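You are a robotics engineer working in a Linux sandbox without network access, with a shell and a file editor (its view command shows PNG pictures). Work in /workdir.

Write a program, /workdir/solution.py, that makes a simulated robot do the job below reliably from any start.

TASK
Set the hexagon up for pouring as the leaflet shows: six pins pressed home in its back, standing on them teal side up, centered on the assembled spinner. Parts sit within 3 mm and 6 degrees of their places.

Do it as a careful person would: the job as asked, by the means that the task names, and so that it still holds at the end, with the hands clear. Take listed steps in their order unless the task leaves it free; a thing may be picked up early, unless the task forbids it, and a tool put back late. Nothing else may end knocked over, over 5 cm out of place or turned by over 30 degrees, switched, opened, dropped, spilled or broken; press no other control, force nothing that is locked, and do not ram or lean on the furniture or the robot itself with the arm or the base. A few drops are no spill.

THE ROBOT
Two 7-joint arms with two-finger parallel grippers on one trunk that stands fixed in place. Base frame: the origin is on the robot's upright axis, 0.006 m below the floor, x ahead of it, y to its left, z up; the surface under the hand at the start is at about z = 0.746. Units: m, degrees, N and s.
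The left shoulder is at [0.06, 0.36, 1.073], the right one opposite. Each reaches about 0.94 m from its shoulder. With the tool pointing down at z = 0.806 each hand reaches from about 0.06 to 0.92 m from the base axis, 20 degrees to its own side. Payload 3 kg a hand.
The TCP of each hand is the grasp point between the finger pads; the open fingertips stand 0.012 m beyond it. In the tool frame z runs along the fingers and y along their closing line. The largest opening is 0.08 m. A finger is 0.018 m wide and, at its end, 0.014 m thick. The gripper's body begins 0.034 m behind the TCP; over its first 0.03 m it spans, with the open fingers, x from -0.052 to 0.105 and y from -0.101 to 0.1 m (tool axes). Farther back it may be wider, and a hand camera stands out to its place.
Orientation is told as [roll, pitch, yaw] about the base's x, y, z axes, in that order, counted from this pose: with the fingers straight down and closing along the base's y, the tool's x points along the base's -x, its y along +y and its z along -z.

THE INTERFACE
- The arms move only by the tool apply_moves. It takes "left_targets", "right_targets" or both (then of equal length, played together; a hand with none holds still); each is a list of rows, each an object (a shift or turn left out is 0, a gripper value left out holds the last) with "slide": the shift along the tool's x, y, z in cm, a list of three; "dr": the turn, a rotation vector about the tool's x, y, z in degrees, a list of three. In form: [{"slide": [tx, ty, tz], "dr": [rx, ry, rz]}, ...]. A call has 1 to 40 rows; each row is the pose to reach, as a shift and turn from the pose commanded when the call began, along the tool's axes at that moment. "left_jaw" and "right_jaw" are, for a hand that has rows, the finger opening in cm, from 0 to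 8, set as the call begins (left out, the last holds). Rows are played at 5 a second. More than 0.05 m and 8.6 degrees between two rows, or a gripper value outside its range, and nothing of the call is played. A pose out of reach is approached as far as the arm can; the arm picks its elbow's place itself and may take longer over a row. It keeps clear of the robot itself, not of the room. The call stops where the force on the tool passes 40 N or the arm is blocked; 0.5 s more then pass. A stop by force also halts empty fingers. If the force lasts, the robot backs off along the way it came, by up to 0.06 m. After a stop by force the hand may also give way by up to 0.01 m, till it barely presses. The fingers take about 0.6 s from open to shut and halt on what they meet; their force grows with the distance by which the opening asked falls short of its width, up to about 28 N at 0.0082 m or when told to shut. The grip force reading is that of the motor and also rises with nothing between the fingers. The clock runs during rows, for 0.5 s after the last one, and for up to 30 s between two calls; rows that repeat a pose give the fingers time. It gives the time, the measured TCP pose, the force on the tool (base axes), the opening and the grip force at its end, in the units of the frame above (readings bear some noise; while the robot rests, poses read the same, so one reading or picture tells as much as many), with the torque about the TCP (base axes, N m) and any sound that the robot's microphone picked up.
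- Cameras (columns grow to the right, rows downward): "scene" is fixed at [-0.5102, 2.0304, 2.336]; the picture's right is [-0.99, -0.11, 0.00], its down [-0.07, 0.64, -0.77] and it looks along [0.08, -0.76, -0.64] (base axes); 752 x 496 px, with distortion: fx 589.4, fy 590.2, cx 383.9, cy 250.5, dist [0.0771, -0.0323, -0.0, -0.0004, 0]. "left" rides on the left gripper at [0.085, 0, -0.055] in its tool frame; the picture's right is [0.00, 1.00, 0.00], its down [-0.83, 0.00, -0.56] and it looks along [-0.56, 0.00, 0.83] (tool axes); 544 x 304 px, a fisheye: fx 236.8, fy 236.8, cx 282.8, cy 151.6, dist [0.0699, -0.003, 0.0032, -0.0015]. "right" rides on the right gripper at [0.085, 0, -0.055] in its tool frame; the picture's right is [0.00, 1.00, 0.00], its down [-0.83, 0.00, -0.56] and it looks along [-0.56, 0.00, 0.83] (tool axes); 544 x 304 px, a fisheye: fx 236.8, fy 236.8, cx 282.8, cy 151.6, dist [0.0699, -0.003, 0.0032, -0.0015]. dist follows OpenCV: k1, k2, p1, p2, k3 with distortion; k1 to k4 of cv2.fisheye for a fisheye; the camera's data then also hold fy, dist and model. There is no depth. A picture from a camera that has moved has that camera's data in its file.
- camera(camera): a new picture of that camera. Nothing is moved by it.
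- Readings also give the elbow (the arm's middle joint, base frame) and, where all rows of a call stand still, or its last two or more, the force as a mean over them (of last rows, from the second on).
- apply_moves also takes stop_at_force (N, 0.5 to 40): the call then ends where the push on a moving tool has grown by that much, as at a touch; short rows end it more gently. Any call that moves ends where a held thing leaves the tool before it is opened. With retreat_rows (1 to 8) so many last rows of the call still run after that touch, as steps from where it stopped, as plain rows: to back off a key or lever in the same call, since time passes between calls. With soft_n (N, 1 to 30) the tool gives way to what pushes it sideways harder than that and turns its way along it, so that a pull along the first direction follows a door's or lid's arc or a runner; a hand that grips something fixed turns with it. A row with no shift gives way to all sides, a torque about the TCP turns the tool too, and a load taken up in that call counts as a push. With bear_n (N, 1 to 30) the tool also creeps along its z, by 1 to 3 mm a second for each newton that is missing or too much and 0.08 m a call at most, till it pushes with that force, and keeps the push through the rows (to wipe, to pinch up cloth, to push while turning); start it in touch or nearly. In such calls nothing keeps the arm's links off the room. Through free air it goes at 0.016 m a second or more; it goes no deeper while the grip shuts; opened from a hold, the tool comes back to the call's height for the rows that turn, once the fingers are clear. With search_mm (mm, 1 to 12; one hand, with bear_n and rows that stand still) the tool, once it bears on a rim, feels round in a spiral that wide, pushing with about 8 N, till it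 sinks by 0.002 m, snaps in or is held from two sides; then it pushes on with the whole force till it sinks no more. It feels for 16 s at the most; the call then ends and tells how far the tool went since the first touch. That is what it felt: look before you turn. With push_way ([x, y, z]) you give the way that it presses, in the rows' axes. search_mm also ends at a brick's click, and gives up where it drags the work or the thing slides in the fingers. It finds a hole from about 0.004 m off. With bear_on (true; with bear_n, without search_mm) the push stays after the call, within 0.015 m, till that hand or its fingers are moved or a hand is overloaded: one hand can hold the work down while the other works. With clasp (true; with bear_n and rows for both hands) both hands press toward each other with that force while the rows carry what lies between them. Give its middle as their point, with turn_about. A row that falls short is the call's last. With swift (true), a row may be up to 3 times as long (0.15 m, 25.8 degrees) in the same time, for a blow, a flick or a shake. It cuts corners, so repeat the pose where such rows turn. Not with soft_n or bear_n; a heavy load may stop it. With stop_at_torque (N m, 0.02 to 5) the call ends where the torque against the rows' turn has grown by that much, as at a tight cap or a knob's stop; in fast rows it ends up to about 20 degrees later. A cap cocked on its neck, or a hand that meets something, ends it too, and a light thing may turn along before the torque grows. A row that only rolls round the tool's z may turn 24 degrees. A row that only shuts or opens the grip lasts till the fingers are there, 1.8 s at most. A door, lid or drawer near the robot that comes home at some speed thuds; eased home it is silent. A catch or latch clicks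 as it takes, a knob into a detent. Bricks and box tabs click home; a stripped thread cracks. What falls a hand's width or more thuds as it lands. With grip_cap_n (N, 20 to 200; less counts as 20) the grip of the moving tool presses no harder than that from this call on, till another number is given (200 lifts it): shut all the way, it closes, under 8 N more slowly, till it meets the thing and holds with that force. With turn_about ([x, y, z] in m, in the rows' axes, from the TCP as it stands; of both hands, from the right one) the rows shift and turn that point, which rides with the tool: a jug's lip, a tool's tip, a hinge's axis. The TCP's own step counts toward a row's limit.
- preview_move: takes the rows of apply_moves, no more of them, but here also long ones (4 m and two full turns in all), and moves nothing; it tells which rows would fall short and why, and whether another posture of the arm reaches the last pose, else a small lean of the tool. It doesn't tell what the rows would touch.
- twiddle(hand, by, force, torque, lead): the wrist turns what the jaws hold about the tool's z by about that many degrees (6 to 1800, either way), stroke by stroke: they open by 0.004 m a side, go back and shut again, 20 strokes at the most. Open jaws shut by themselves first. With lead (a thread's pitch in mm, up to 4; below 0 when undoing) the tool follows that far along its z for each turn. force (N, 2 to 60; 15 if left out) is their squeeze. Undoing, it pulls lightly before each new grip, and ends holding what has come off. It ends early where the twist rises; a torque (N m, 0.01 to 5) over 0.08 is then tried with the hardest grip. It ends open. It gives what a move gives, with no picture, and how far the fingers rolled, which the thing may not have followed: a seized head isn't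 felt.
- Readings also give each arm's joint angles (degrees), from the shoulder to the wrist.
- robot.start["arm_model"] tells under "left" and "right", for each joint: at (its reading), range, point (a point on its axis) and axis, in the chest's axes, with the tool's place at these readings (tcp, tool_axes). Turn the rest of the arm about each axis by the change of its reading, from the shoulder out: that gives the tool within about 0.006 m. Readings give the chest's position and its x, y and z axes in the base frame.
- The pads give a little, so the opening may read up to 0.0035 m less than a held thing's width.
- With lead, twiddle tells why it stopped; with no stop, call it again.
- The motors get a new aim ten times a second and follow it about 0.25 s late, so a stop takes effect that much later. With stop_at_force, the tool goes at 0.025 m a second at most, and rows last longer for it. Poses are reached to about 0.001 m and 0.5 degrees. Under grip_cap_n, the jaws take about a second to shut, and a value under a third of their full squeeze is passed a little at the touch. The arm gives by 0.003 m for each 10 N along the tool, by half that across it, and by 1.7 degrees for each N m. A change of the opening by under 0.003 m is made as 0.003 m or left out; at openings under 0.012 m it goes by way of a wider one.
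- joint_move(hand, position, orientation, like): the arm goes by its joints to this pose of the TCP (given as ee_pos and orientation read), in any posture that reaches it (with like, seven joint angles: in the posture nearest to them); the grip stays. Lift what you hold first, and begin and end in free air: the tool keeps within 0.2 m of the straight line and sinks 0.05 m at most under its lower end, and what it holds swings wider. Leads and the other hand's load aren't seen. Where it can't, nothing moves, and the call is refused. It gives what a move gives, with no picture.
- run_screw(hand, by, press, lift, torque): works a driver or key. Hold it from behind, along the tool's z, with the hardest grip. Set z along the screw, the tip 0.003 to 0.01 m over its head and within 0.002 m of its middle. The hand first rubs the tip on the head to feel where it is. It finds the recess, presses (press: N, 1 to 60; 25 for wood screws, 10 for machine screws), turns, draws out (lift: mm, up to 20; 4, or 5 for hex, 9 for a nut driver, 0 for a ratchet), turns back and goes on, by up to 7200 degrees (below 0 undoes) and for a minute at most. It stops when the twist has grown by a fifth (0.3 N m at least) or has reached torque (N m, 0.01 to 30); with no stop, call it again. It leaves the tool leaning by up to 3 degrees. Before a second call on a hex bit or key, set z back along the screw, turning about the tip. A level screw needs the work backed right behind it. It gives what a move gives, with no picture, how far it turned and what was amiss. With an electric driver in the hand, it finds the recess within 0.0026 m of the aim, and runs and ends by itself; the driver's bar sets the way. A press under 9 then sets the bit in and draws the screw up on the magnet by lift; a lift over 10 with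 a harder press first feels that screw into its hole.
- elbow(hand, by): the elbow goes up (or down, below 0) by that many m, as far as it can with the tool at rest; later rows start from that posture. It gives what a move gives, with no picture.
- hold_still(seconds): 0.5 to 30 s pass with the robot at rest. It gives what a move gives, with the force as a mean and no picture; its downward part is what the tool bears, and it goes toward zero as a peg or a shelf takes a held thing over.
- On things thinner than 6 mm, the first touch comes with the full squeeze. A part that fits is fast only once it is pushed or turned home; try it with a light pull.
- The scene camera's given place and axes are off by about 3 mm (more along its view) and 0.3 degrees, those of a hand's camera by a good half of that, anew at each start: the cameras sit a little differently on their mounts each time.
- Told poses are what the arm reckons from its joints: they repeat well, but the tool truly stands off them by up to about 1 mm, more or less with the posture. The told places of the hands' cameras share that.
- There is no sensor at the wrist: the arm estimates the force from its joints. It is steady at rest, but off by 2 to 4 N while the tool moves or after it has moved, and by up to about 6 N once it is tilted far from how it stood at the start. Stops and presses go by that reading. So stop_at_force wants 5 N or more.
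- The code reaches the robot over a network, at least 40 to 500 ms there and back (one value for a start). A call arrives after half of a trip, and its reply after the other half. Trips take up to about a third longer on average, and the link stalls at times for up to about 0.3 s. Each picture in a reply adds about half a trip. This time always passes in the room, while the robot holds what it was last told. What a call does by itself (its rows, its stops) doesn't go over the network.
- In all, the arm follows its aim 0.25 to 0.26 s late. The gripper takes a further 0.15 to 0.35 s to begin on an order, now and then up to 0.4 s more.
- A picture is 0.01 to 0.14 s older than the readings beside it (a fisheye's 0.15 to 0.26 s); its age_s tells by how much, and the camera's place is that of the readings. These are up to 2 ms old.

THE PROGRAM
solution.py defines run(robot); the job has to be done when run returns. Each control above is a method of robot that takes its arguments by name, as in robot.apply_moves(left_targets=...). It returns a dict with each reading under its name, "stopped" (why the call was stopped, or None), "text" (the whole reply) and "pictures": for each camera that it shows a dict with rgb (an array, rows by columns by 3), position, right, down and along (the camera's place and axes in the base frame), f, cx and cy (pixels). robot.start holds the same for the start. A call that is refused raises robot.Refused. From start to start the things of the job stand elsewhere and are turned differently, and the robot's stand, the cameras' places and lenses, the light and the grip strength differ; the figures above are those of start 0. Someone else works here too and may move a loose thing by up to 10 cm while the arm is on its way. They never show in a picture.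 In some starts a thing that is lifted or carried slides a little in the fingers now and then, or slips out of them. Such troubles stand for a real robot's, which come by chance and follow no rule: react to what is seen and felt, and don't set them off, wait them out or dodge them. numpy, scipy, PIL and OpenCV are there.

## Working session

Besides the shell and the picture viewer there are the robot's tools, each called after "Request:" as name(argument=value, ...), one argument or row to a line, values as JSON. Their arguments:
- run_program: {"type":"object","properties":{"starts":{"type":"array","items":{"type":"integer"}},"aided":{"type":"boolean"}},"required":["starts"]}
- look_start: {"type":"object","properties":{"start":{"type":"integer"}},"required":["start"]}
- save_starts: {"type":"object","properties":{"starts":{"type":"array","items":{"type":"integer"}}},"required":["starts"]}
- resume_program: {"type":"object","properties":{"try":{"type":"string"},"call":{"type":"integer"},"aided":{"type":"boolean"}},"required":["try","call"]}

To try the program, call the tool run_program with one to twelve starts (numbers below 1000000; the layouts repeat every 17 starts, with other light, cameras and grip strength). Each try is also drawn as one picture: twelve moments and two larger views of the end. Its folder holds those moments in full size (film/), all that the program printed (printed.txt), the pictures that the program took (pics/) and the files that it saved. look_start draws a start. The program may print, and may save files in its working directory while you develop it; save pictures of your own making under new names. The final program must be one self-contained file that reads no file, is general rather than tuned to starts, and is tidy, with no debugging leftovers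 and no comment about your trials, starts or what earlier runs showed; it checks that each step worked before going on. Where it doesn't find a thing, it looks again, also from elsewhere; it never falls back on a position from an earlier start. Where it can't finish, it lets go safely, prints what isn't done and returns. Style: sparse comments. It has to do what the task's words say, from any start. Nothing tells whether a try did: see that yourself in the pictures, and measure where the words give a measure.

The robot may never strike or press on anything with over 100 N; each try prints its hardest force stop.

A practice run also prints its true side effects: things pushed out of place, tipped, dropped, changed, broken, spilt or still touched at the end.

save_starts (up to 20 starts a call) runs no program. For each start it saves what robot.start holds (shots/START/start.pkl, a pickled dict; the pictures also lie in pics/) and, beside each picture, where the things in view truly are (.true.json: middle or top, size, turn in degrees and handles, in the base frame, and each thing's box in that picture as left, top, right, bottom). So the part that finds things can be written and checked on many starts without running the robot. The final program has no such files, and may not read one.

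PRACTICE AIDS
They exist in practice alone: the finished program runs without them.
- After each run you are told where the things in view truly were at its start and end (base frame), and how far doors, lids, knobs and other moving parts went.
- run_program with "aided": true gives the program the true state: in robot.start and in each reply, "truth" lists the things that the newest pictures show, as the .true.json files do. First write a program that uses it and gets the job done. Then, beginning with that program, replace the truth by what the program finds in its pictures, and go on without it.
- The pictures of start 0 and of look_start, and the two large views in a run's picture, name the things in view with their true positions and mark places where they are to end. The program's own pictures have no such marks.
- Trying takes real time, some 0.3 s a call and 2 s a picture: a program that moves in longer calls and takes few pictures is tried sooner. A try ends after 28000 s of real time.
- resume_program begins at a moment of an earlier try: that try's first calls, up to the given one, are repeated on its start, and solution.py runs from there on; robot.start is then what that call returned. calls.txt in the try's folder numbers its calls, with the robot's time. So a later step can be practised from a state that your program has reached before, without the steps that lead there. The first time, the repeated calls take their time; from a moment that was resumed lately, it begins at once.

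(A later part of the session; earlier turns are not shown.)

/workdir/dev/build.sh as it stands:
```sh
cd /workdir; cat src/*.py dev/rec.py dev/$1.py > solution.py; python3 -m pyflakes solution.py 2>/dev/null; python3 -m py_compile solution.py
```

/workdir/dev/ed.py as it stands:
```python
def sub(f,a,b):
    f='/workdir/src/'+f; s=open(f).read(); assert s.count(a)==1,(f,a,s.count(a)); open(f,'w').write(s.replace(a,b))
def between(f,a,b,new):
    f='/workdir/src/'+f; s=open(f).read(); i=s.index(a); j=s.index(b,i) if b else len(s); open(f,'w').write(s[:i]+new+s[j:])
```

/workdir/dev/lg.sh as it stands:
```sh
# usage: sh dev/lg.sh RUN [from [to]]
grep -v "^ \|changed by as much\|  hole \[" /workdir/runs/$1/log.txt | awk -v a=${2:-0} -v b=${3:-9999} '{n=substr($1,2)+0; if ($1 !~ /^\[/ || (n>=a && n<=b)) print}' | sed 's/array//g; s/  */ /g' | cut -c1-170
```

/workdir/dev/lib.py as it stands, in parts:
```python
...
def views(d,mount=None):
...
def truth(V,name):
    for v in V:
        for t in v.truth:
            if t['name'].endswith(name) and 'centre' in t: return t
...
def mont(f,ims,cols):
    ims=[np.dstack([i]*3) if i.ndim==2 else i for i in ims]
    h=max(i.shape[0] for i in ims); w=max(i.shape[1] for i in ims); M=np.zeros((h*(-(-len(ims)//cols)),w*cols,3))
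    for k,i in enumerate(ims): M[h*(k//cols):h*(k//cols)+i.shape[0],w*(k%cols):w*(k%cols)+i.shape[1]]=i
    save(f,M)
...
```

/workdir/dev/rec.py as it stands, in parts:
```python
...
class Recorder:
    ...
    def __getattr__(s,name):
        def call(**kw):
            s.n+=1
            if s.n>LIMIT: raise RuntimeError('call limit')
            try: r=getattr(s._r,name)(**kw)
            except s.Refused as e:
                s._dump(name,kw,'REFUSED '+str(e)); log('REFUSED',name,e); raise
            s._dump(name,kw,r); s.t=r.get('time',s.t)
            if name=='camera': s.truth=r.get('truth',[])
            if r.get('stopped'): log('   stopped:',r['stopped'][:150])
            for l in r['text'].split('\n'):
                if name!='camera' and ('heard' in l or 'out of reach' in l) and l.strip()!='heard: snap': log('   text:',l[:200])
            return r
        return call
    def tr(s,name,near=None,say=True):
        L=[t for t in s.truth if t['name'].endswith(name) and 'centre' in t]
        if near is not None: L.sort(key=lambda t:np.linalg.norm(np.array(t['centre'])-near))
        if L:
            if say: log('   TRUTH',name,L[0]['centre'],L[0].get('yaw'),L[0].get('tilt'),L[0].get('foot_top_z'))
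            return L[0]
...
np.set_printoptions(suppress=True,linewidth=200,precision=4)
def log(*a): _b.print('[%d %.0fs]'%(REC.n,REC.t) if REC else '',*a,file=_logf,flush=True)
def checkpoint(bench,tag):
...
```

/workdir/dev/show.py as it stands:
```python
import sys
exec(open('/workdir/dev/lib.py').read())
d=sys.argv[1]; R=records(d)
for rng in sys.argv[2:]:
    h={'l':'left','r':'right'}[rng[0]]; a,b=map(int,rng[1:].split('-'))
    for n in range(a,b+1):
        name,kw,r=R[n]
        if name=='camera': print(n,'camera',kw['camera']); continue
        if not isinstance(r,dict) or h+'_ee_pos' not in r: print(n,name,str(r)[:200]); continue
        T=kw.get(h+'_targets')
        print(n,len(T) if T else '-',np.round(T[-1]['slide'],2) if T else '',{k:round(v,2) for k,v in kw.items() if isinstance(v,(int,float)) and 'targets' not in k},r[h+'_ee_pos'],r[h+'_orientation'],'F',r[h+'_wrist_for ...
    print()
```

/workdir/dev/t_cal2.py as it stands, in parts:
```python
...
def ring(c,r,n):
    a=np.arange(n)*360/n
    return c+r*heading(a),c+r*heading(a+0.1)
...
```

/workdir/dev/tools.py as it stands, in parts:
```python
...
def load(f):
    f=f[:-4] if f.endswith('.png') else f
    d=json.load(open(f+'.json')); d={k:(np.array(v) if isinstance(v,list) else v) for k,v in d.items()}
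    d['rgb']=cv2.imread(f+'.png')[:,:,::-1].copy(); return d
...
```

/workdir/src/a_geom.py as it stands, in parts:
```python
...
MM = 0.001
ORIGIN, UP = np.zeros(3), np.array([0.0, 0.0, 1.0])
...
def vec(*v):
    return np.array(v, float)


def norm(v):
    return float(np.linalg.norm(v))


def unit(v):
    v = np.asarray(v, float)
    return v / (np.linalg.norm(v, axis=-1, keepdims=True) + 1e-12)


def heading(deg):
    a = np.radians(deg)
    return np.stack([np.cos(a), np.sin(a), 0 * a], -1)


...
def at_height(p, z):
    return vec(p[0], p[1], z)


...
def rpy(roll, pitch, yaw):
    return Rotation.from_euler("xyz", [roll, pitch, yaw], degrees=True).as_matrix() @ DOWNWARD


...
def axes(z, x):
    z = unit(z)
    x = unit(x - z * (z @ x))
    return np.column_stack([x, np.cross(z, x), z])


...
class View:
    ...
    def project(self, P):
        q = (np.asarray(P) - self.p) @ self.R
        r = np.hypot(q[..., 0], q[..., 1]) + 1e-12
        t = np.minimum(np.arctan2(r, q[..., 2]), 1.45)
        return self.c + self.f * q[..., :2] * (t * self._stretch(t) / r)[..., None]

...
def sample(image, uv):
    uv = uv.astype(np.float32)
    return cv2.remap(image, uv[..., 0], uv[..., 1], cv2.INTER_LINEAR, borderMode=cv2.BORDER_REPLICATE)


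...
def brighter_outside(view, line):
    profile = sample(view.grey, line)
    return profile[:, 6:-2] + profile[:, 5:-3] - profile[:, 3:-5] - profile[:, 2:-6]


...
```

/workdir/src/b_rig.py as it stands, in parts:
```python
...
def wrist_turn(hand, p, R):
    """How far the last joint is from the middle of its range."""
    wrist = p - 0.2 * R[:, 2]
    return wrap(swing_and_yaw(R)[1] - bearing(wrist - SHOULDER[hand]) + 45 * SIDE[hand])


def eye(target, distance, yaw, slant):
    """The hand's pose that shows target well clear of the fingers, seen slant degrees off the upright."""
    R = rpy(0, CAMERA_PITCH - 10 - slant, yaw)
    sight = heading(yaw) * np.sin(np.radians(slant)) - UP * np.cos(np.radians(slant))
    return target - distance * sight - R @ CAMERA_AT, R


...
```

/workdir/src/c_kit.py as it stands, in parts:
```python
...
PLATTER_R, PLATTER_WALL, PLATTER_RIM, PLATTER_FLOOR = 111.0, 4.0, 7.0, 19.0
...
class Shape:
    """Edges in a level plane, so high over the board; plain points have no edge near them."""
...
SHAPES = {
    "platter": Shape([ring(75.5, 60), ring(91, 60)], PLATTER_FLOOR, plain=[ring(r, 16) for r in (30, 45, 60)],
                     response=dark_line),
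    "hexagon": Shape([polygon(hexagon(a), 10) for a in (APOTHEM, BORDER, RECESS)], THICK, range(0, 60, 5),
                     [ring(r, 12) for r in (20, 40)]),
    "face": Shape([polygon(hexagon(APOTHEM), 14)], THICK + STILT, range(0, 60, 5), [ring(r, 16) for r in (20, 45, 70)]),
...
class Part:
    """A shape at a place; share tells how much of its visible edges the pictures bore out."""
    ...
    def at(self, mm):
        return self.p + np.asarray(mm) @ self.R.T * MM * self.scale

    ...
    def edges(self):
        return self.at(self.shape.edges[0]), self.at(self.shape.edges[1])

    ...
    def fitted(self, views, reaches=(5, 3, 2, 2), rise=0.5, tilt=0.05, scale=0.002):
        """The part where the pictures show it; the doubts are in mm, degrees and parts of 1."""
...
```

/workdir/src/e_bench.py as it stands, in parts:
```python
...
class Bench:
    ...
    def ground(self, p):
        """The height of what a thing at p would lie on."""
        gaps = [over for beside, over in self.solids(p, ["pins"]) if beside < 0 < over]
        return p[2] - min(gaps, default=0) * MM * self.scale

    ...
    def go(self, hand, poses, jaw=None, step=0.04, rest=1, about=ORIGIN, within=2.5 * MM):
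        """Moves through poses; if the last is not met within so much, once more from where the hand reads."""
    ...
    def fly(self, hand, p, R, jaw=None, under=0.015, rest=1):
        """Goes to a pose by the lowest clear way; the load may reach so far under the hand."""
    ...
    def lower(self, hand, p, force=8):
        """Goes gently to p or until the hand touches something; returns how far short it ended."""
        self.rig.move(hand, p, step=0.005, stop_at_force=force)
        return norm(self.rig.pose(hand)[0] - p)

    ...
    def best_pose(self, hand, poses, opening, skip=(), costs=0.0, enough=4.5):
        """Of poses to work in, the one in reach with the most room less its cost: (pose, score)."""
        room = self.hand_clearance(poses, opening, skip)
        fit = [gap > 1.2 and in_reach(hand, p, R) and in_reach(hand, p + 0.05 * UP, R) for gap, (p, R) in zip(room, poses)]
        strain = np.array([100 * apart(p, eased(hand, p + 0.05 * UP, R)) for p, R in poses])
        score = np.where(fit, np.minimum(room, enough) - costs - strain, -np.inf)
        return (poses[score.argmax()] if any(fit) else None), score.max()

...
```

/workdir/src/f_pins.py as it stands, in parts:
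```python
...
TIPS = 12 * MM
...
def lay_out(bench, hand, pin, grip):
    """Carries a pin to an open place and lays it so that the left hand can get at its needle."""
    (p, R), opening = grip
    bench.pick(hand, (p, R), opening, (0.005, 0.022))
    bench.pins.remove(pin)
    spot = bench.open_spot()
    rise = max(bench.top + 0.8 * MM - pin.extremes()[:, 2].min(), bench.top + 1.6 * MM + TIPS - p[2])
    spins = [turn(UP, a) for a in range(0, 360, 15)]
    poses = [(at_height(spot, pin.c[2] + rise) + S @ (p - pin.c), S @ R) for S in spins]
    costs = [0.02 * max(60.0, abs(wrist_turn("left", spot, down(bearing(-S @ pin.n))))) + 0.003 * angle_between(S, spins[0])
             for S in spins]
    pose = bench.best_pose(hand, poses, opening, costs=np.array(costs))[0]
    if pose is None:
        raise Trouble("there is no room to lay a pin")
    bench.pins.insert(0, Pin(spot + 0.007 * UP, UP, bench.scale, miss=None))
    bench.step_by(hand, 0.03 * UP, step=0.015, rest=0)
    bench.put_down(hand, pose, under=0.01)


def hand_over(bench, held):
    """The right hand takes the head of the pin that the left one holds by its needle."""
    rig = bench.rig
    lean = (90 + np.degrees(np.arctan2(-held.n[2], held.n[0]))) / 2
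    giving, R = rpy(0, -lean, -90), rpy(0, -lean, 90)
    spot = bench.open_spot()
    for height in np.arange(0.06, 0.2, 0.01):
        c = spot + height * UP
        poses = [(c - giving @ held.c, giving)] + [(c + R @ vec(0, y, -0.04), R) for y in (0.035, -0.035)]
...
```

```bash
cd /workdir && python3 - <<'E'
exec(open('dev/ed.py').read())
sub('f_pins.py','''def hand_over(bench, held):''','''def square_up(bench, hand, pin):
    """Pushes a pin that the fingers can't get round from its open side, until it lies along what blocks it."""
    c = at_height(pin.c, bench.ground(pin.c) + TIPS + 2 * MM)
    ways = heading(np.arange(0, 360, 10))
    poses = [(c + 15.6 * MM * way + 4 * MM * UP, axes(-UP, side * way)) for way in ways for side in (1, -1)]
    pose = bench.best_pose(hand, poses, 0, [pin], 0.005 * wrist_turns(hand, poses), enough=20)[0]
    if pose:
        p = at_height(pose[0], c[2])
        start = p + 0.013 * unit(p - c)
        bench.fly(hand, start + 0.025 * UP, pose[1], jaw=0, under=0)
        if bench.lower(hand, start) < 3 * MM:
            bench.lower(hand, p)
        bench.go(hand, [(start + 0.025 * UP, pose[1])], step=0.01, rest=0)


def hand_over(bench, held):''')
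sub('f_pins.py','''    bench.pins.remove(pin)
    bench.pins.append(pin)
    return None
''','''    bench.pins.remove(pin)
    bench.pins.append(pin)
    if pin.n[2] > -0.9:
        square_up(bench, hand, pin)
    return None
''')
sub('b_rig.py','''def eye(target''','''def wrist_turns(hand, poses):
    return np.abs([wrist_turn(hand, *pose) for pose in poses])


def eye(target''')
s=open('dev/rec.py').read()
s=s.replace('''            try: r=getattr(s._r,name)(**kw)
''','''            try: r=s._slip(kw) if name=='apply_moves' else getattr(s._r,name)(**kw)
''').replace('''    def tr(s,name''','''    def _slip(s,kw):
        for h in list(DUE):
            T=kw.get(h+'_targets')
            if kw.get(h+'_jaw',0)>1.15: del DUE[h]
            elif T and len(T)>2 and 'stop_at_force' not in kw and max(norm(T[-1]['slide']),norm(T[-1]['dr']))>1:
                if DUE[h]<=len(T):
                    k=max(1,DUE.pop(h)); r=s._r.apply_moves(**{h+'_targets':T[:k]}); log('INJECTED SLIP',h,r[h+'_ee_pos'],r[h+'_orientation'])
                    s._r.apply_moves(**{h+'_targets':[{}]*4,h+'_jaw':100*r[h+'_opening']+(4 if abs(rpy(*r[h+'_orientation'])[2,2])<0.4 else 1.4)})
                    if abs(rpy(*r[h+'_orientation'])[2,2])<0.4: s._r.apply_moves(**{h+'_targets':[{'slide':[0,0,-2]}]*2})
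                    r=s._r.apply_moves(**{h+'_targets':[{}]*4,h+'_jaw':0}); r['stopped']='the held thing left the tool'; return r
                DUE[h]-=len(T)
        return s._r.apply_moves(**kw)
    def tr(s,name''').replace('''def log(*a): _b.print(''','''DUE={}
def SLIP(hand): return None
def log(*a):
    if a and isinstance(a[0],str) and a[0]=='gripped':
        n=SLIP(a[1])
        if n: DUE[a[1]]=n
    _b.print(''')
open('dev/rec.py','w').write(s)
E
python3 dev/show.py runs/028_start34 r415-440 l428-452| cut -c1-130; grep CHECK runs/028_start34/log.txt runs/028_start4[01]/log.txt
```

```text
415 13 [-17.08  33.44  13.58] {'right_jaw': 8.0} [0.5706, -0.2251, 0.9139] [0.3, 10.5, -19.1] F [-0.2, -0.6, -1.2] op 0.08 0.1  
416 camera right
417 15 [1.34 1.94 0.24] {'right_jaw': 8.0} [0.5645, -0.2027, 0.9144] [0.2, 10.2, 50.9] F [0.0, -0.9, 0.7] op 0.08 0.1  
418 camera right
419 12 [ 6.84 -5.18 10.47] {'right_jaw': 2.4} [0.5504, -0.3017, 0.8229] [0.2, 0.2, -0.6] F [-0.4, 0.3, 0.4] op 0.0239 0.1  
420 camera right
421 4 [ 0. -0.  2.] {} [0.5503, -0.3018, 0.8032] [0.2, 0.2, -0.6] F [-0.8, 0.3, -0.2] op 0.0239 0.0  
422 2 [-0.   -0.03  0.07] {} [0.5501, -0.3018, 0.802] [0.2, -0.1, -0.3] F [-1.3, -0.2, 0.1] op 0.0239 0.0  
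423 7 [-0.  0.  2.] {'stop_at_force': 8} [0.5505, -0.3017, 0.7828] [0.2, -0.1, -0.3] F [-0.7, 0.3, 1.5] op 0.0239 0.0  
424 5 [0. 0. 0.] {'right_jaw': 0.0} [0.5505, -0.3018, 0.7828] [0.2, -0.1, -0.3] F [-0.8, 0.0, 1.6] op 0.0121 34.0  
425 11 [-0.  0. -9.] {} [0.5498, -0.3026, 0.8723] [0.1, -0.1, -0.3] F [0.4, 0.3, -3.1] op 0.0121 34.0  
426 30 [ -1.71  30.23 -15.16] {} [0.5685, 0.0, 1.024] [-55.2, -0.1, 90.2] F [5.0, -1.1, -2.6] op 0.0121 34.0  
427 -  {'left_jaw': 5.0} [0.5684, 0.0, 1.0237] [-55.3, 0.0, 90.2] F [5.9, -0.9, -1.7] op 0.0121 34.1  
428 -  {} [0.5683, 0.0001, 1.0238] [-55.3, 0.0, 90.2] F [6.0, -0.2, -2.0] op 0.0121 34.1  
429 camera right
430 -  {} [0.5683, 0.0, 1.0237] [-55.3, 0.0, 90.2] F [6.0, -0.3, -2.1] op 0.0121 34.3  
431 -  {} [0.5684, 0.0001, 1.0238] [-55.3, 0.0, 90.2] F [6.1, -0.3, -2.1] op 0.0121 34.1  
432 -  {'stop_at_force': 8} [0.5683, 0.0001, 1.0238] [-55.3, 0.0, 90.2] F [5.9, -0.4, -1.9] op 0.0121 33.7  
433 -  {'left_jaw': 0.4} [0.5683, 0.0001, 1.0238] [-55.2, 0.0, 90.2] F [5.7, -0.3, -1.9] op 0.0121 34.1  
434 2 [-0.    0.1  -0.08] {} [0.5678, 0.0002, 1.0238] [-55.3, 0.0, 90.2] F [7.2, -0.8, -1.2] op 0.0121 33.9  
435 4 [0. 0. 0.] {'right_jaw': 2.4} [0.5678, 0.0002, 1.0237] [-55.3, 0.0, 90.2] F [6.1, -0.2, -1.1] op 0.0242 0.0  
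436 5 [ 0. -0. -3.] {} [0.5426, -0.0003, 1.0411] [-55.3, 0.0, 90.2] F [6.7, -1.6, -1.4] op 0.0242 0.0  
437 27 [22.   -3.22 -2.78] {} [0.5391, -0.2202, 1.0825] [-0.1, 0.0, 0.2] F [-0.5, 1.8, -1.1] op 0.0242 0.1  
438 12 [ 14.   -34.     3.32] {} [0.3991, -0.5602, 1.0494] [0.2, -0.2, 0.0] F [0.4, 1.8, -0.5] op 0.0242 0.1  
439 -  {} [0.3995, -0.5597, 1.0492] [-0.3, -0.2, 0.0] F [-0.2, -0.4, 0.1] op 0.0242 0.1  
440 -  {} [0.3997, -0.5597, 1.0495] [-0.3, -0.2, 0.0] F [-0.5, 0.4, 0.2] op 0.0242 0.1  

428 6 [0. 0. 0.] {} [0.5396, 0.1604, 0.9427] [90.2, 55.1, -179.9] F [0.5, 2.1, 0.0] op 0.0499 0.1  
429 camera right
430 5 [-0.11  0.13  5.22] {} [0.5383, 0.1081, 0.9422] [90.4, 55.7, -179.4] F [2.3, 1.4, 1.0] op 0.0499 0.0  
431 2 [0.07 0.05 0.03] {} [0.5381, 0.1082, 0.9432] [89.6, 56.3, 180.0] F [1.6, 0.4, 1.2] op 0.0499 0.2  
432 8 [0.  0.  2.5] {'stop_at_force': 8} [0.538, 0.0829, 0.943] [89.6, 56.2, 180.0] F [-0.4, 1.7, 1.8] op 0.0499 0.0  
433 5 [0. 0. 0.] {'left_jaw': 0.4} [0.5381, 0.083, 0.943] [89.6, 56.3, 180.0] F [-0.1, 1.6, 2.3] op 0.0115 27.5  
434 -  {} [0.5379, 0.0831, 0.9429] [89.6, 56.4, 179.8] F [-1.3, 2.0, 2.3] op 0.0115 27.4  
435 -  {'right_jaw': 2.4} [0.5381, 0.083, 0.9428] [89.4, 56.3, 179.8] F [-0.5, 1.1, 2.3] op 0.0115 27.7  
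436 -  {} [0.538, 0.0829, 0.9428] [89.4, 56.2, 179.8] F [-0.1, 1.3, 2.3] op 0.0115 27.5  
437 -  {} [0.538, 0.0829, 0.9429] [89.4, 56.3, 179.8] F [0.4, -0.3, 0.9] op 0.0115 27.6  
438 -  {} [0.538, 0.0827, 0.9429] [89.4, 56.3, 179.7] F [0.5, -0.4, 0.9] op 0.0115 27.1  
439 -  {} [0.538, 0.083, 0.9429] [89.4, 56.3, 179.8] F [1.1, -0.9, 0.4] op 0.0115 27.7  
440 21 [0. 0. 0.] {} [0.5384, 0.0831, 0.9429] [-89.8, -0.5, 0.3] F [2.3, -0.3, -0.6] op 0.0115 27.6  
441 -  {'right_jaw': 8.0} [0.5383, 0.0829, 0.9428] [-89.7, -0.4, 0.2] F [2.4, 0.6, -0.7] op 0.0115 28.0  
442 -  {'right_jaw': 8.0} [0.5383, 0.0829, 0.9428] [-89.7, -0.4, 0.2] F [2.3, 0.4, -1.0] op 0.0115 27.6  
443 camera right
444 -  {'right_jaw': 8.0} [0.5384, 0.083, 0.9428] [-89.7, -0.4, 0.2] F [1.5, 0.5, -1.2] op 0.0115 27.8  
445 camera right
446 -  {} [0.5383, 0.0828, 0.9428] [-89.7, -0.4, 0.2] F [1.1, 1.9, -1.3] op 0.0115 28.0  
447 5 [-2.    0.96 -0.37] {} [0.5583, 0.0867, 0.9338] [-75.6, 0.1, 5.7] F [0.4, 0.0, 0.2] op 0.0115 27.6  
448 7 [-0.03  4.65  1.19] {} [0.5585, 0.0866, 0.8859] [-75.4, 0.1, 5.7] F [2.8, -1.2, -0.7] op 0.0115 27.4  
449 2 [0.01 0.05 0.01] {} [0.5585, 0.0866, 0.8857] [-75.4, 0.1, 5.7] F [2.5, -0.9, -0.4] op 0.0115 27.5  
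450 5 [-0.01  1.36  0.35] {'stop_at_force': 8} [0.5583, 0.0865, 0.8713] [-75.4, 0.1, 5.7] F [2.5, -0.8, 0.3] op 0.0115 27.2  
451 2 [0.01 0.   0.01] {} [0.5583, 0.0865, 0.8713] [-75.5, 0.1, 5.7] F [2.4, -0.6, 0.2] op 0.0115 27.4  
452 4 [0. 0. 0.] {'left_jaw': 2.8} [0.5583, 0.0864, 0.8712] [-75.5, 0.1, 5.7] F [2.4, -0.9, 0.1] op 0.0276 0.5  

runs/028_start34/log.txt:[27 58s] CHECKPOINT survey
runs/028_start34/log.txt:[343 736s] CHECKPOINT set_pins
runs/028_start34/log.txt:[377 802s] CHECKPOINT mount_disc
runs/028_start34/log.txt:[409 869s] CHECKPOINT mount_platter
runs/028_start34/log.txt:[461 996s] CHECKPOINT stand_hexagon
runs/028_start40/log.txt:[27 58s] CHECKPOINT survey
runs/028_start40/log.txt:[332 693s] CHECKPOINT set_pins
runs/028_start40/log.txt:[366 760s] CHECKPOINT mount_disc
runs/028_start40/log.txt:[398 826s] CHECKPOINT mount_platter
runs/028_start40/log.txt:[511 1097s] CHECKPOINT stand_hexagon
runs/028_start41/log.txt:[27 54s] CHECKPOINT survey
runs/028_start41/log.txt:[120 240s] CHECKPOINT trouble7
runs/028_start41/log.txt:[316 630s] CHECKPOINT trouble6
runs/028_start41/log.txt:[421 832s] CHECKPOINT set_pins
runs/028_start41/log.txt:[441 874s] CHECKPOINT trouble5
runs/028_start41/log.txt:[472 926s] CHECKPOINT mount_disc
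runs/028_start41/log.txt:[513 992s] CHECKPOINT mount_platter
runs/028_start41/log.txt:[563 1108s] CHECKPOINT stand_hexagon
```

```bash
cd /workdir && sh dev/lg.sh 028_start40 396 520; python3 dev/show.py runs/028_start40 r407-414 | cut -c1-200
```

```text
[398 826s] refind platter [ 0.1 0.5 -6.3] 0.3 1.0
[398 826s] seated? platter -0.9 0.3 [-0.4 0.6 3.6]
[398 826s] CHECKPOINT mount_platter
[402 835s] refind platter [ 0.3 -0.1 0.2] 0.3 1.0
[407 848s] refind hexagon [ 0.4 -0.1 0.2] 0.1 0.97
[409 852s] last look hexagon [1.3 1.5 1.4] 0.94
[411 856s] stopped: stopped in row 7 (right hand): the force on the tool passed its limit at 40 N (the readings are from after the stop); the commanded pose is now the me
[412 858s] gripped right 0.0124
[417 877s] in hand [-1. 1.9 0.3] 55.0 0.88 0.0124
[417 877s] hanging [-0.4 1.7 -0.2] [ 0.004 -1. -0.003] [ 0.001 -0.003 1. ]
[417 877s] TRUTH panel [0.539, 0.002, 0.934] 109.0 55 [0.827, 1.041]
[417 877s] [0.5396 0.0017 0.9329]
[420 884s] gripped left 0.0122
[432 918s] face in hand [-2.2 -0.8 -2.1] [ 0.012 -0.01 1. ] -0.1 0.93
[432 918s] TRUTH panel [0.539, 0.001, 0.932] 60.0 180 [0.923, 0.941]
[432 918s] [0.5374 0.0011 0.9295]
[447 951s] refind face [ 1.7 -0.1 0.8] 0.2 0.85
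[447 951s] hunt face 0.85 0.86 [ 0.6762 -0.0193 0.8286] 0.0
[447 951s] centred? [ 2.9 -0.6 0. ] 0.5 0.2 0.85 rim 0.56 [ 0.6733 -0.0185 0.7956]
[447 951s] TRUTH panel [0.677, -0.019, 0.823] 69.0 180 [0.815, 0.832]
[447 951s] TRUTH platter [0.675, -0.019, 0.8] -80.0 0 [0.794, 0.805]
[461 988s] refind face [ 0.1 -0.2 -0.5] 0.2 0.85
[461 988s] centred? [-1.1 -1. 0. ] 0.1 0.2 0.85 rim 0.6 [ 0.6747 -0.0174 0.7956]
[461 988s] TRUTH panel [0.674, -0.018, 0.823] 69.0 180 [0.815, 0.832]
[461 988s] TRUTH platter [0.675, -0.019, 0.8] -80.0 0 [0.794, 0.805]
[471 1011s] refind face [-0.6 -0.2 -0.1] 0.2 0.86
[471 1011s] centred? [-1.6 -0.4 0. ] -0.0 0.2 0.86 rim 0.75 [ 0.6757 -0.0173 0.7956]
[471 1011s] TRUTH panel [0.675, -0.018, 0.823] 69.0 180 [0.815, 0.832]
[471 1011s] TRUTH platter [0.675, -0.019, 0.8] -80.0 0 [0.794, 0.805]
[481 1035s] refind face [-0.4 -0.5 0.1] 0.2 0.9
[481 1035s] centred? [-1.2 2.6 0. ] 0.1 0.2 0.9 rim 0.52 [ 0.6762 -0.0199 0.7956]
[481 1035s] TRUTH panel [0.676, -0.017, 0.823] 69.0 180 [0.815, 0.832]
[481 1035s] TRUTH platter [0.675, -0.019, 0.8] -80.0 0 [0.794, 0.805]
[491 1055s] refind face [-0.2 1.6 0.1] 0.4 0.82
[491 1055s] hunt face 0.84 0.87 [ 0.6751 -0.0186 0.8285] 0.0
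[491 1055s] centred? [-1. 1.5 0. ] 0.4 0.4 0.85 rim 0.48 [ 0.6762 -0.0199 0.7956]
[491 1055s] TRUTH panel [0.676, -0.019, 0.823] 70.0 180 [0.815, 0.832]
[491 1055s] TRUTH platter [0.675, -0.019, 0.8] -80.0 0 [0.794, 0.805]
[501 1076s] refind face [-0.2 1.4 -0.2] 0.4 0.85
[501 1076s] hunt face 0.84 0.86 [ 0.6752 -0.0187 0.8287] 0.0
[501 1076s] centred? [-1. 1.3 0. ] 0.3 0.4 0.85 rim 0.49 [ 0.6762 -0.0199 0.7956]
[501 1076s] TRUTH panel [0.676, -0.019, 0.823] 70.0 180 [0.815, 0.832]
[501 1076s] TRUTH platter [0.675, -0.019, 0.8] -80.0 0 [0.794, 0.805]
[511 1097s] refind face [-0.2 0.6 -0. ] 0.4 0.84
[511 1097s] hunt face 0.82 0.87 [ 0.6753 -0.0195 0.8287] 0.0
[511 1097s] centred? [-0.9 0.4 0. ] 0.2 0.4 0.84 rim 0.46 [ 0.6762 -0.0199 0.7956]
[511 1097s] TRUTH panel [0.676, -0.019, 0.823] 70.0 180 [0.815, 0.832]
[511 1097s] TRUTH platter [0.675, -0.019, 0.8] -80.0 0 [0.794, 0.805]
[511 1097s] CHECKPOINT stand_hexagon
[514 1106s] END
407 camera right
408 10 [ 5.31 -7.05 10.17] {'right_jaw': 2.4} [0.7512, -0.322, 0.8122] [0.2, 0.4, 9.9] F [1.1, -1.1, 0.0] op 0.0244 0.0  
409 camera right
410 4 [-0. -0.  2.] {} [0.7513, -0.3219, 0.7919] [0.2, 0.4, 9.9] F [0.4, -2.0, 2.2] op 0.0244 0.0  
411 7 [0. 0. 2.] {'stop_at_force': 8} [0.7512, -0.3216, 0.7737] [0.2, 0.4, 9.9] F [-0.6, -2.6, 1.9] op 0.0244 0.0 stopped in row 7 (right hand): the force on the tool passed its limit at 40 N (the rea
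412 5 [0. 0. 0.] {'right_jaw': 0.0} [0.7514, -0.3216, 0.7734] [0.2, 0.3, 9.8] F [-0.2, -2.7, 0.9] op 0.0124 27.9  
413 11 [ 0.05  0.03 -8.85] {} [0.7522, -0.3221, 0.8623] [-0.2, -0.1, 9.9] F [-0.1, -2.1, -1.7] op 0.0124 27.4  
414 31 [ 12.35  34.82 -15.41] {} [0.571, -0.0, 1.0164] [-54.8, 0.0, 90.1] F [1.3, -2.3, 1.5] op 0.0124 27.7  
```

```bash
cd /workdir && cat >> dev/lib.py <<'E'
def state(d,tag):
    s=pickle.load(open(f'{d}/state_{tag}.pkl','rb')); s['parts']={n:Part(SHAPES[v[0]],*v[1:]) for n,v in s['parts'].items()}; return s
def draw(v,parts,z=2):
    im=cv2.resize(v.rgb,None,fx=z,fy=z,interpolation=cv2.INTER_CUBIC)
    for P,col in zip(parts,[(255,0,0),(0,255,0),(255,255,0),(255,0,255)]):
        for u in v.project(P.edges()[0] if isinstance(P,Part) else P): cv2.circle(im,tuple(np.round((u+.5)*z-.5).astype(int).tolist()),1,col,-1)
    return im
def log(*a): print(*a)
E
cat > dev/w8.py <<'E'
exec(open('/workdir/dev/lib.py').read())
d='runs/028_start40'; s=state(d,'mount_platter'); e=state(d,'stand_hexagon'); V={v.n:v for v in views(d,s['mount'])}
pl=s['parts']['platter']; rim=Part(SHAPES['rim'],pl.at(PLATTER_RIM*UP),pl.R,s['scale'])
mont('m.png',[draw(V[n],[rim,e['parts']['face']]) for n in (509,511)],1)
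E
python3 dev/w8.py
```

```text
(no output)
```

View /workdir/m.png

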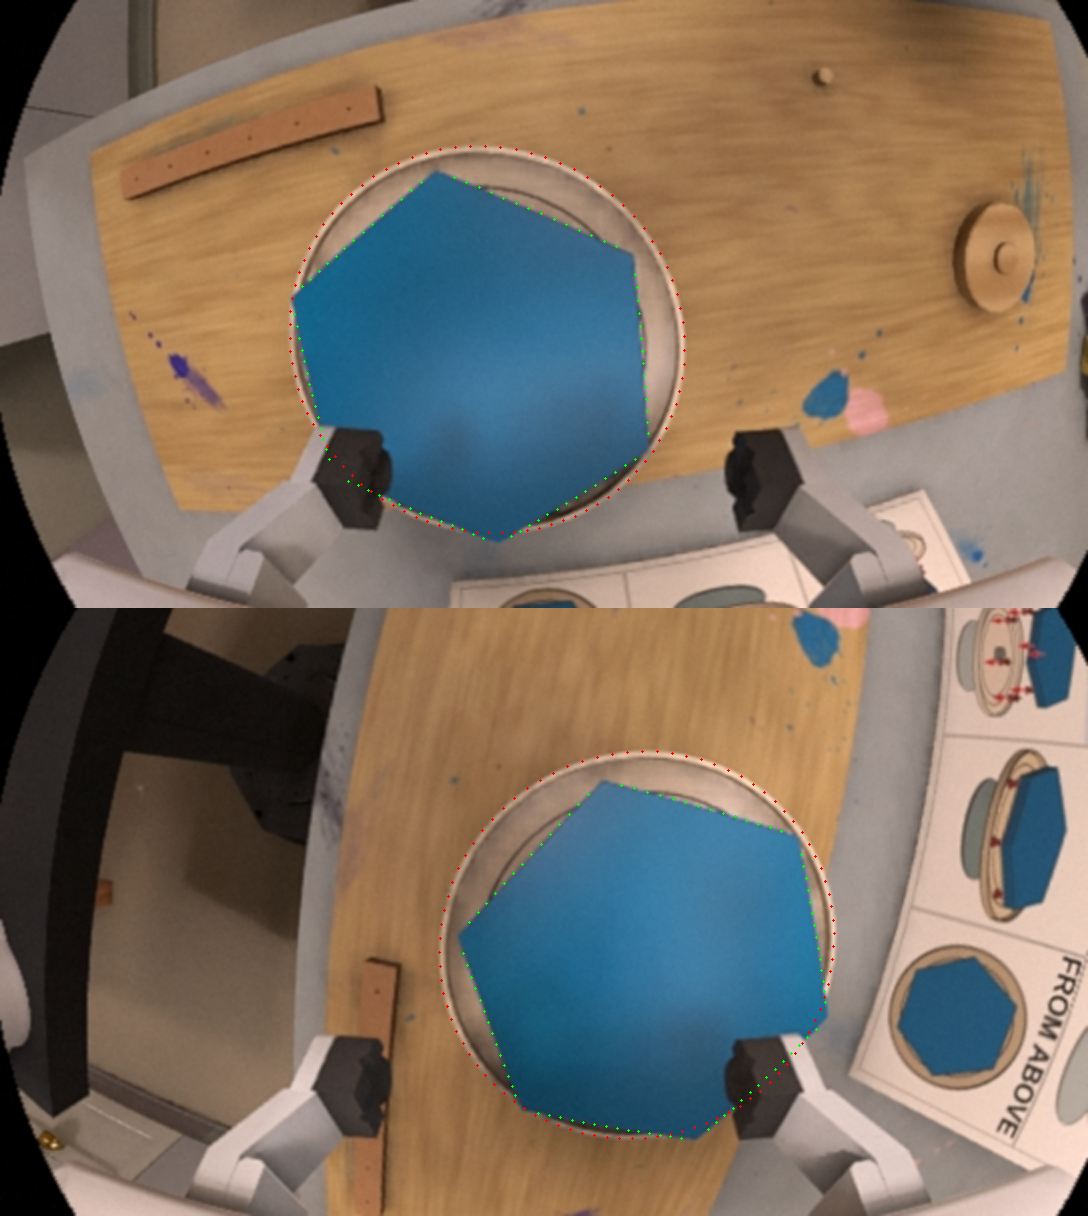

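```bash
cd /workdir && cat > dev/w8.py <<'E'
exec(open('/workdir/dev/lib.py').read())
def bluer_in(sign):
    def f(view,line):
        profile = sample(np.ascontiguousarray(view.rgb[...,2]), line)
        return sign*(profile[:, 6:-2] + profile[:, 5:-3] - profile[:, 3:-5] - profile[:, 2:-6])
    return f
for d in ['runs/026_start35','runs/026_start36','runs/028_start34','runs/028_start40','runs/028_start41']:
    s=state(d,'mount_platter'); e=state(d,'stand_hexagon'); V=[v for v in views(d,s['mount']) if v.n>s['call']+42 and v.hand==views(d)[-1].hand] if 0 else [v for v in views(d,s['mount']) if v.n>s['call']+42]
    pl=s['parts']['platter']
    for i in range(0,len(V)-1,2):
        W=V[i:i+2]; out=[]
        for v in W: v.blind|=cv2.dilate((v.red<-0.25).astype(np.uint8),np.ones((3,3),np.uint8))>0
        for resp in (any_edge,brighter_outside,lambda v,l:-brighter_outside(v,l),bluer_in(1),bluer_in(-1)):
            sh=Shape([ring(PLATTER_R,90)],0,response=resp); rim=Part(sh,pl.at(PLATTER_RIM*UP),pl.R,s['scale']); f=rim.fitted(W,(4,3,2,2),scale=0.004)
            out.append('%s %.2f'%(np.round((f.p-rim.p)[:2]*1000,1),f.share))
        t=truth(W,'panel'); uv=W[0].project(vec(*t['centre']))
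        print(d[-2:],W[0].n,' | '.join(out),W[0].rgb[int(uv[1]),int(uv[0])], np.percentile(W[0].red[W[0].red<-0.2],[5,50,95]).round(2))
E
python3 dev/w8.py
```

```text
35 475 [-0.3  0.1] 1.00 | [-0.3  0.1] 1.00 | [-0.2  0.1] 1.00 | [-0.4  0.1] 1.00 | [-0.2  0.1] 1.00 [ 71. 110. 162.] [-0.8  -0.53 -0.24]
35 485 [-0.3  0.1] 1.00 | [-0.3  0.1] 1.00 | [-0.2  0. ] 1.00 | [-0.4  0.1] 1.00 | [-0.2  0. ] 1.00 [ 67. 105. 156.] [-0.8  -0.53 -0.24]
36 386 [-0.2 -0.5] 0.98 | [-0.2 -0.5] 1.00 | [-0.3 -0.4] 1.00 | [-0.2 -0.5] 1.00 | [-0.3 -0.4] 1.00 [ 57. 121. 149.] [-0.8  -0.6  -0.32]
36 396 [-0.2 -0.3] 0.99 | [-0.2 -0.3] 1.00 | [-0.1 -0.3] 1.00 | [-0.2 -0.3] 1.00 | [-0.1 -0.3] 0.99 [ 51. 114. 144.] [-0.8  -0.6  -0.32]
34 459 [-0.1  0.3] 1.00 | [-0.1  0.3] 1.00 | [-0.   0.2] 1.00 | [-0.1  0.3] 1.00 | [-0.   0.2] 1.00 [ 51.  87. 113.] [-0.66 -0.45 -0.25]
40 445 [-1.2  0.7] 0.66 | [ 1.1 -0.1] 0.86 | [0.5 0.1] 0.98 | [ 1.1 -0.1] 0.87 | [0.4 0.1] 1.00 [ 59. 112. 148.] [-1.17 -0.65 -0.46]
40 459 [-0.6  1.2] 0.62 | [ 1.  -0.3] 1.00 | [ 0.7 -0.1] 0.99 | [ 1.  -0.3] 1.00 | [ 0.6 -0.1] 0.98 [ 57. 114. 151.] [-1.21 -0.67 -0.45]
40 469 [ 0.7 -0.2] 1.00 | [ 0.7 -0.2] 1.00 | [ 0.4 -0. ] 0.98 | [ 0.8 -0.2] 1.00 | [0.4 0. ] 0.99 [ 58. 116. 154.] [-1.2  -0.68 -0.46]
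40 479 [ 0.8 -0.2] 1.00 | [ 0.8 -0.2] 1.00 | [ 0.4 -0.1] 0.96 | [ 0.8 -0.2] 1.00 | [ 0.4 -0. ] 0.98 [ 57. 115. 154.] [-1.21 -0.68 -0.46]
40 489 [-0.9  1.4] 0.61 | [ 0.9 -0.2] 1.00 | [0.5 0. ] 0.97 | [ 0.9 -0.2] 1.00 | [0.4 0.1] 0.99 [ 53. 104. 138.] [-1.23 -0.68 -0.46]
40 499 [-0.7  1.5] 0.64 | [ 0.9 -0.2] 1.00 | [0.5 0. ] 0.99 | [ 0.9 -0.2] 1.00 | [0.5 0. ] 0.99 [ 58. 113. 151.] [-1.22 -0.68 -0.46]
40 509 [-0.8  1.4] 0.62 | [ 0.9 -0.4] 1.00 | [ 0.4 -0.1] 0.99 | [ 1.  -0.4] 1.00 | [ 0.4 -0.1] 0.99 [ 58. 114. 153.] [-1.2  -0.67 -0.46]
41 561 [-0.4 -0.4] 0.79 | [-0.4 -0.4] 0.78 | [-0.4 -0.5] 0.97 | [-0.4 -0.4] 0.79 | [-0.4 -0.5] 0.96 [ 62. 105. 149.] [-0.71 -0.5  -0.26]
```

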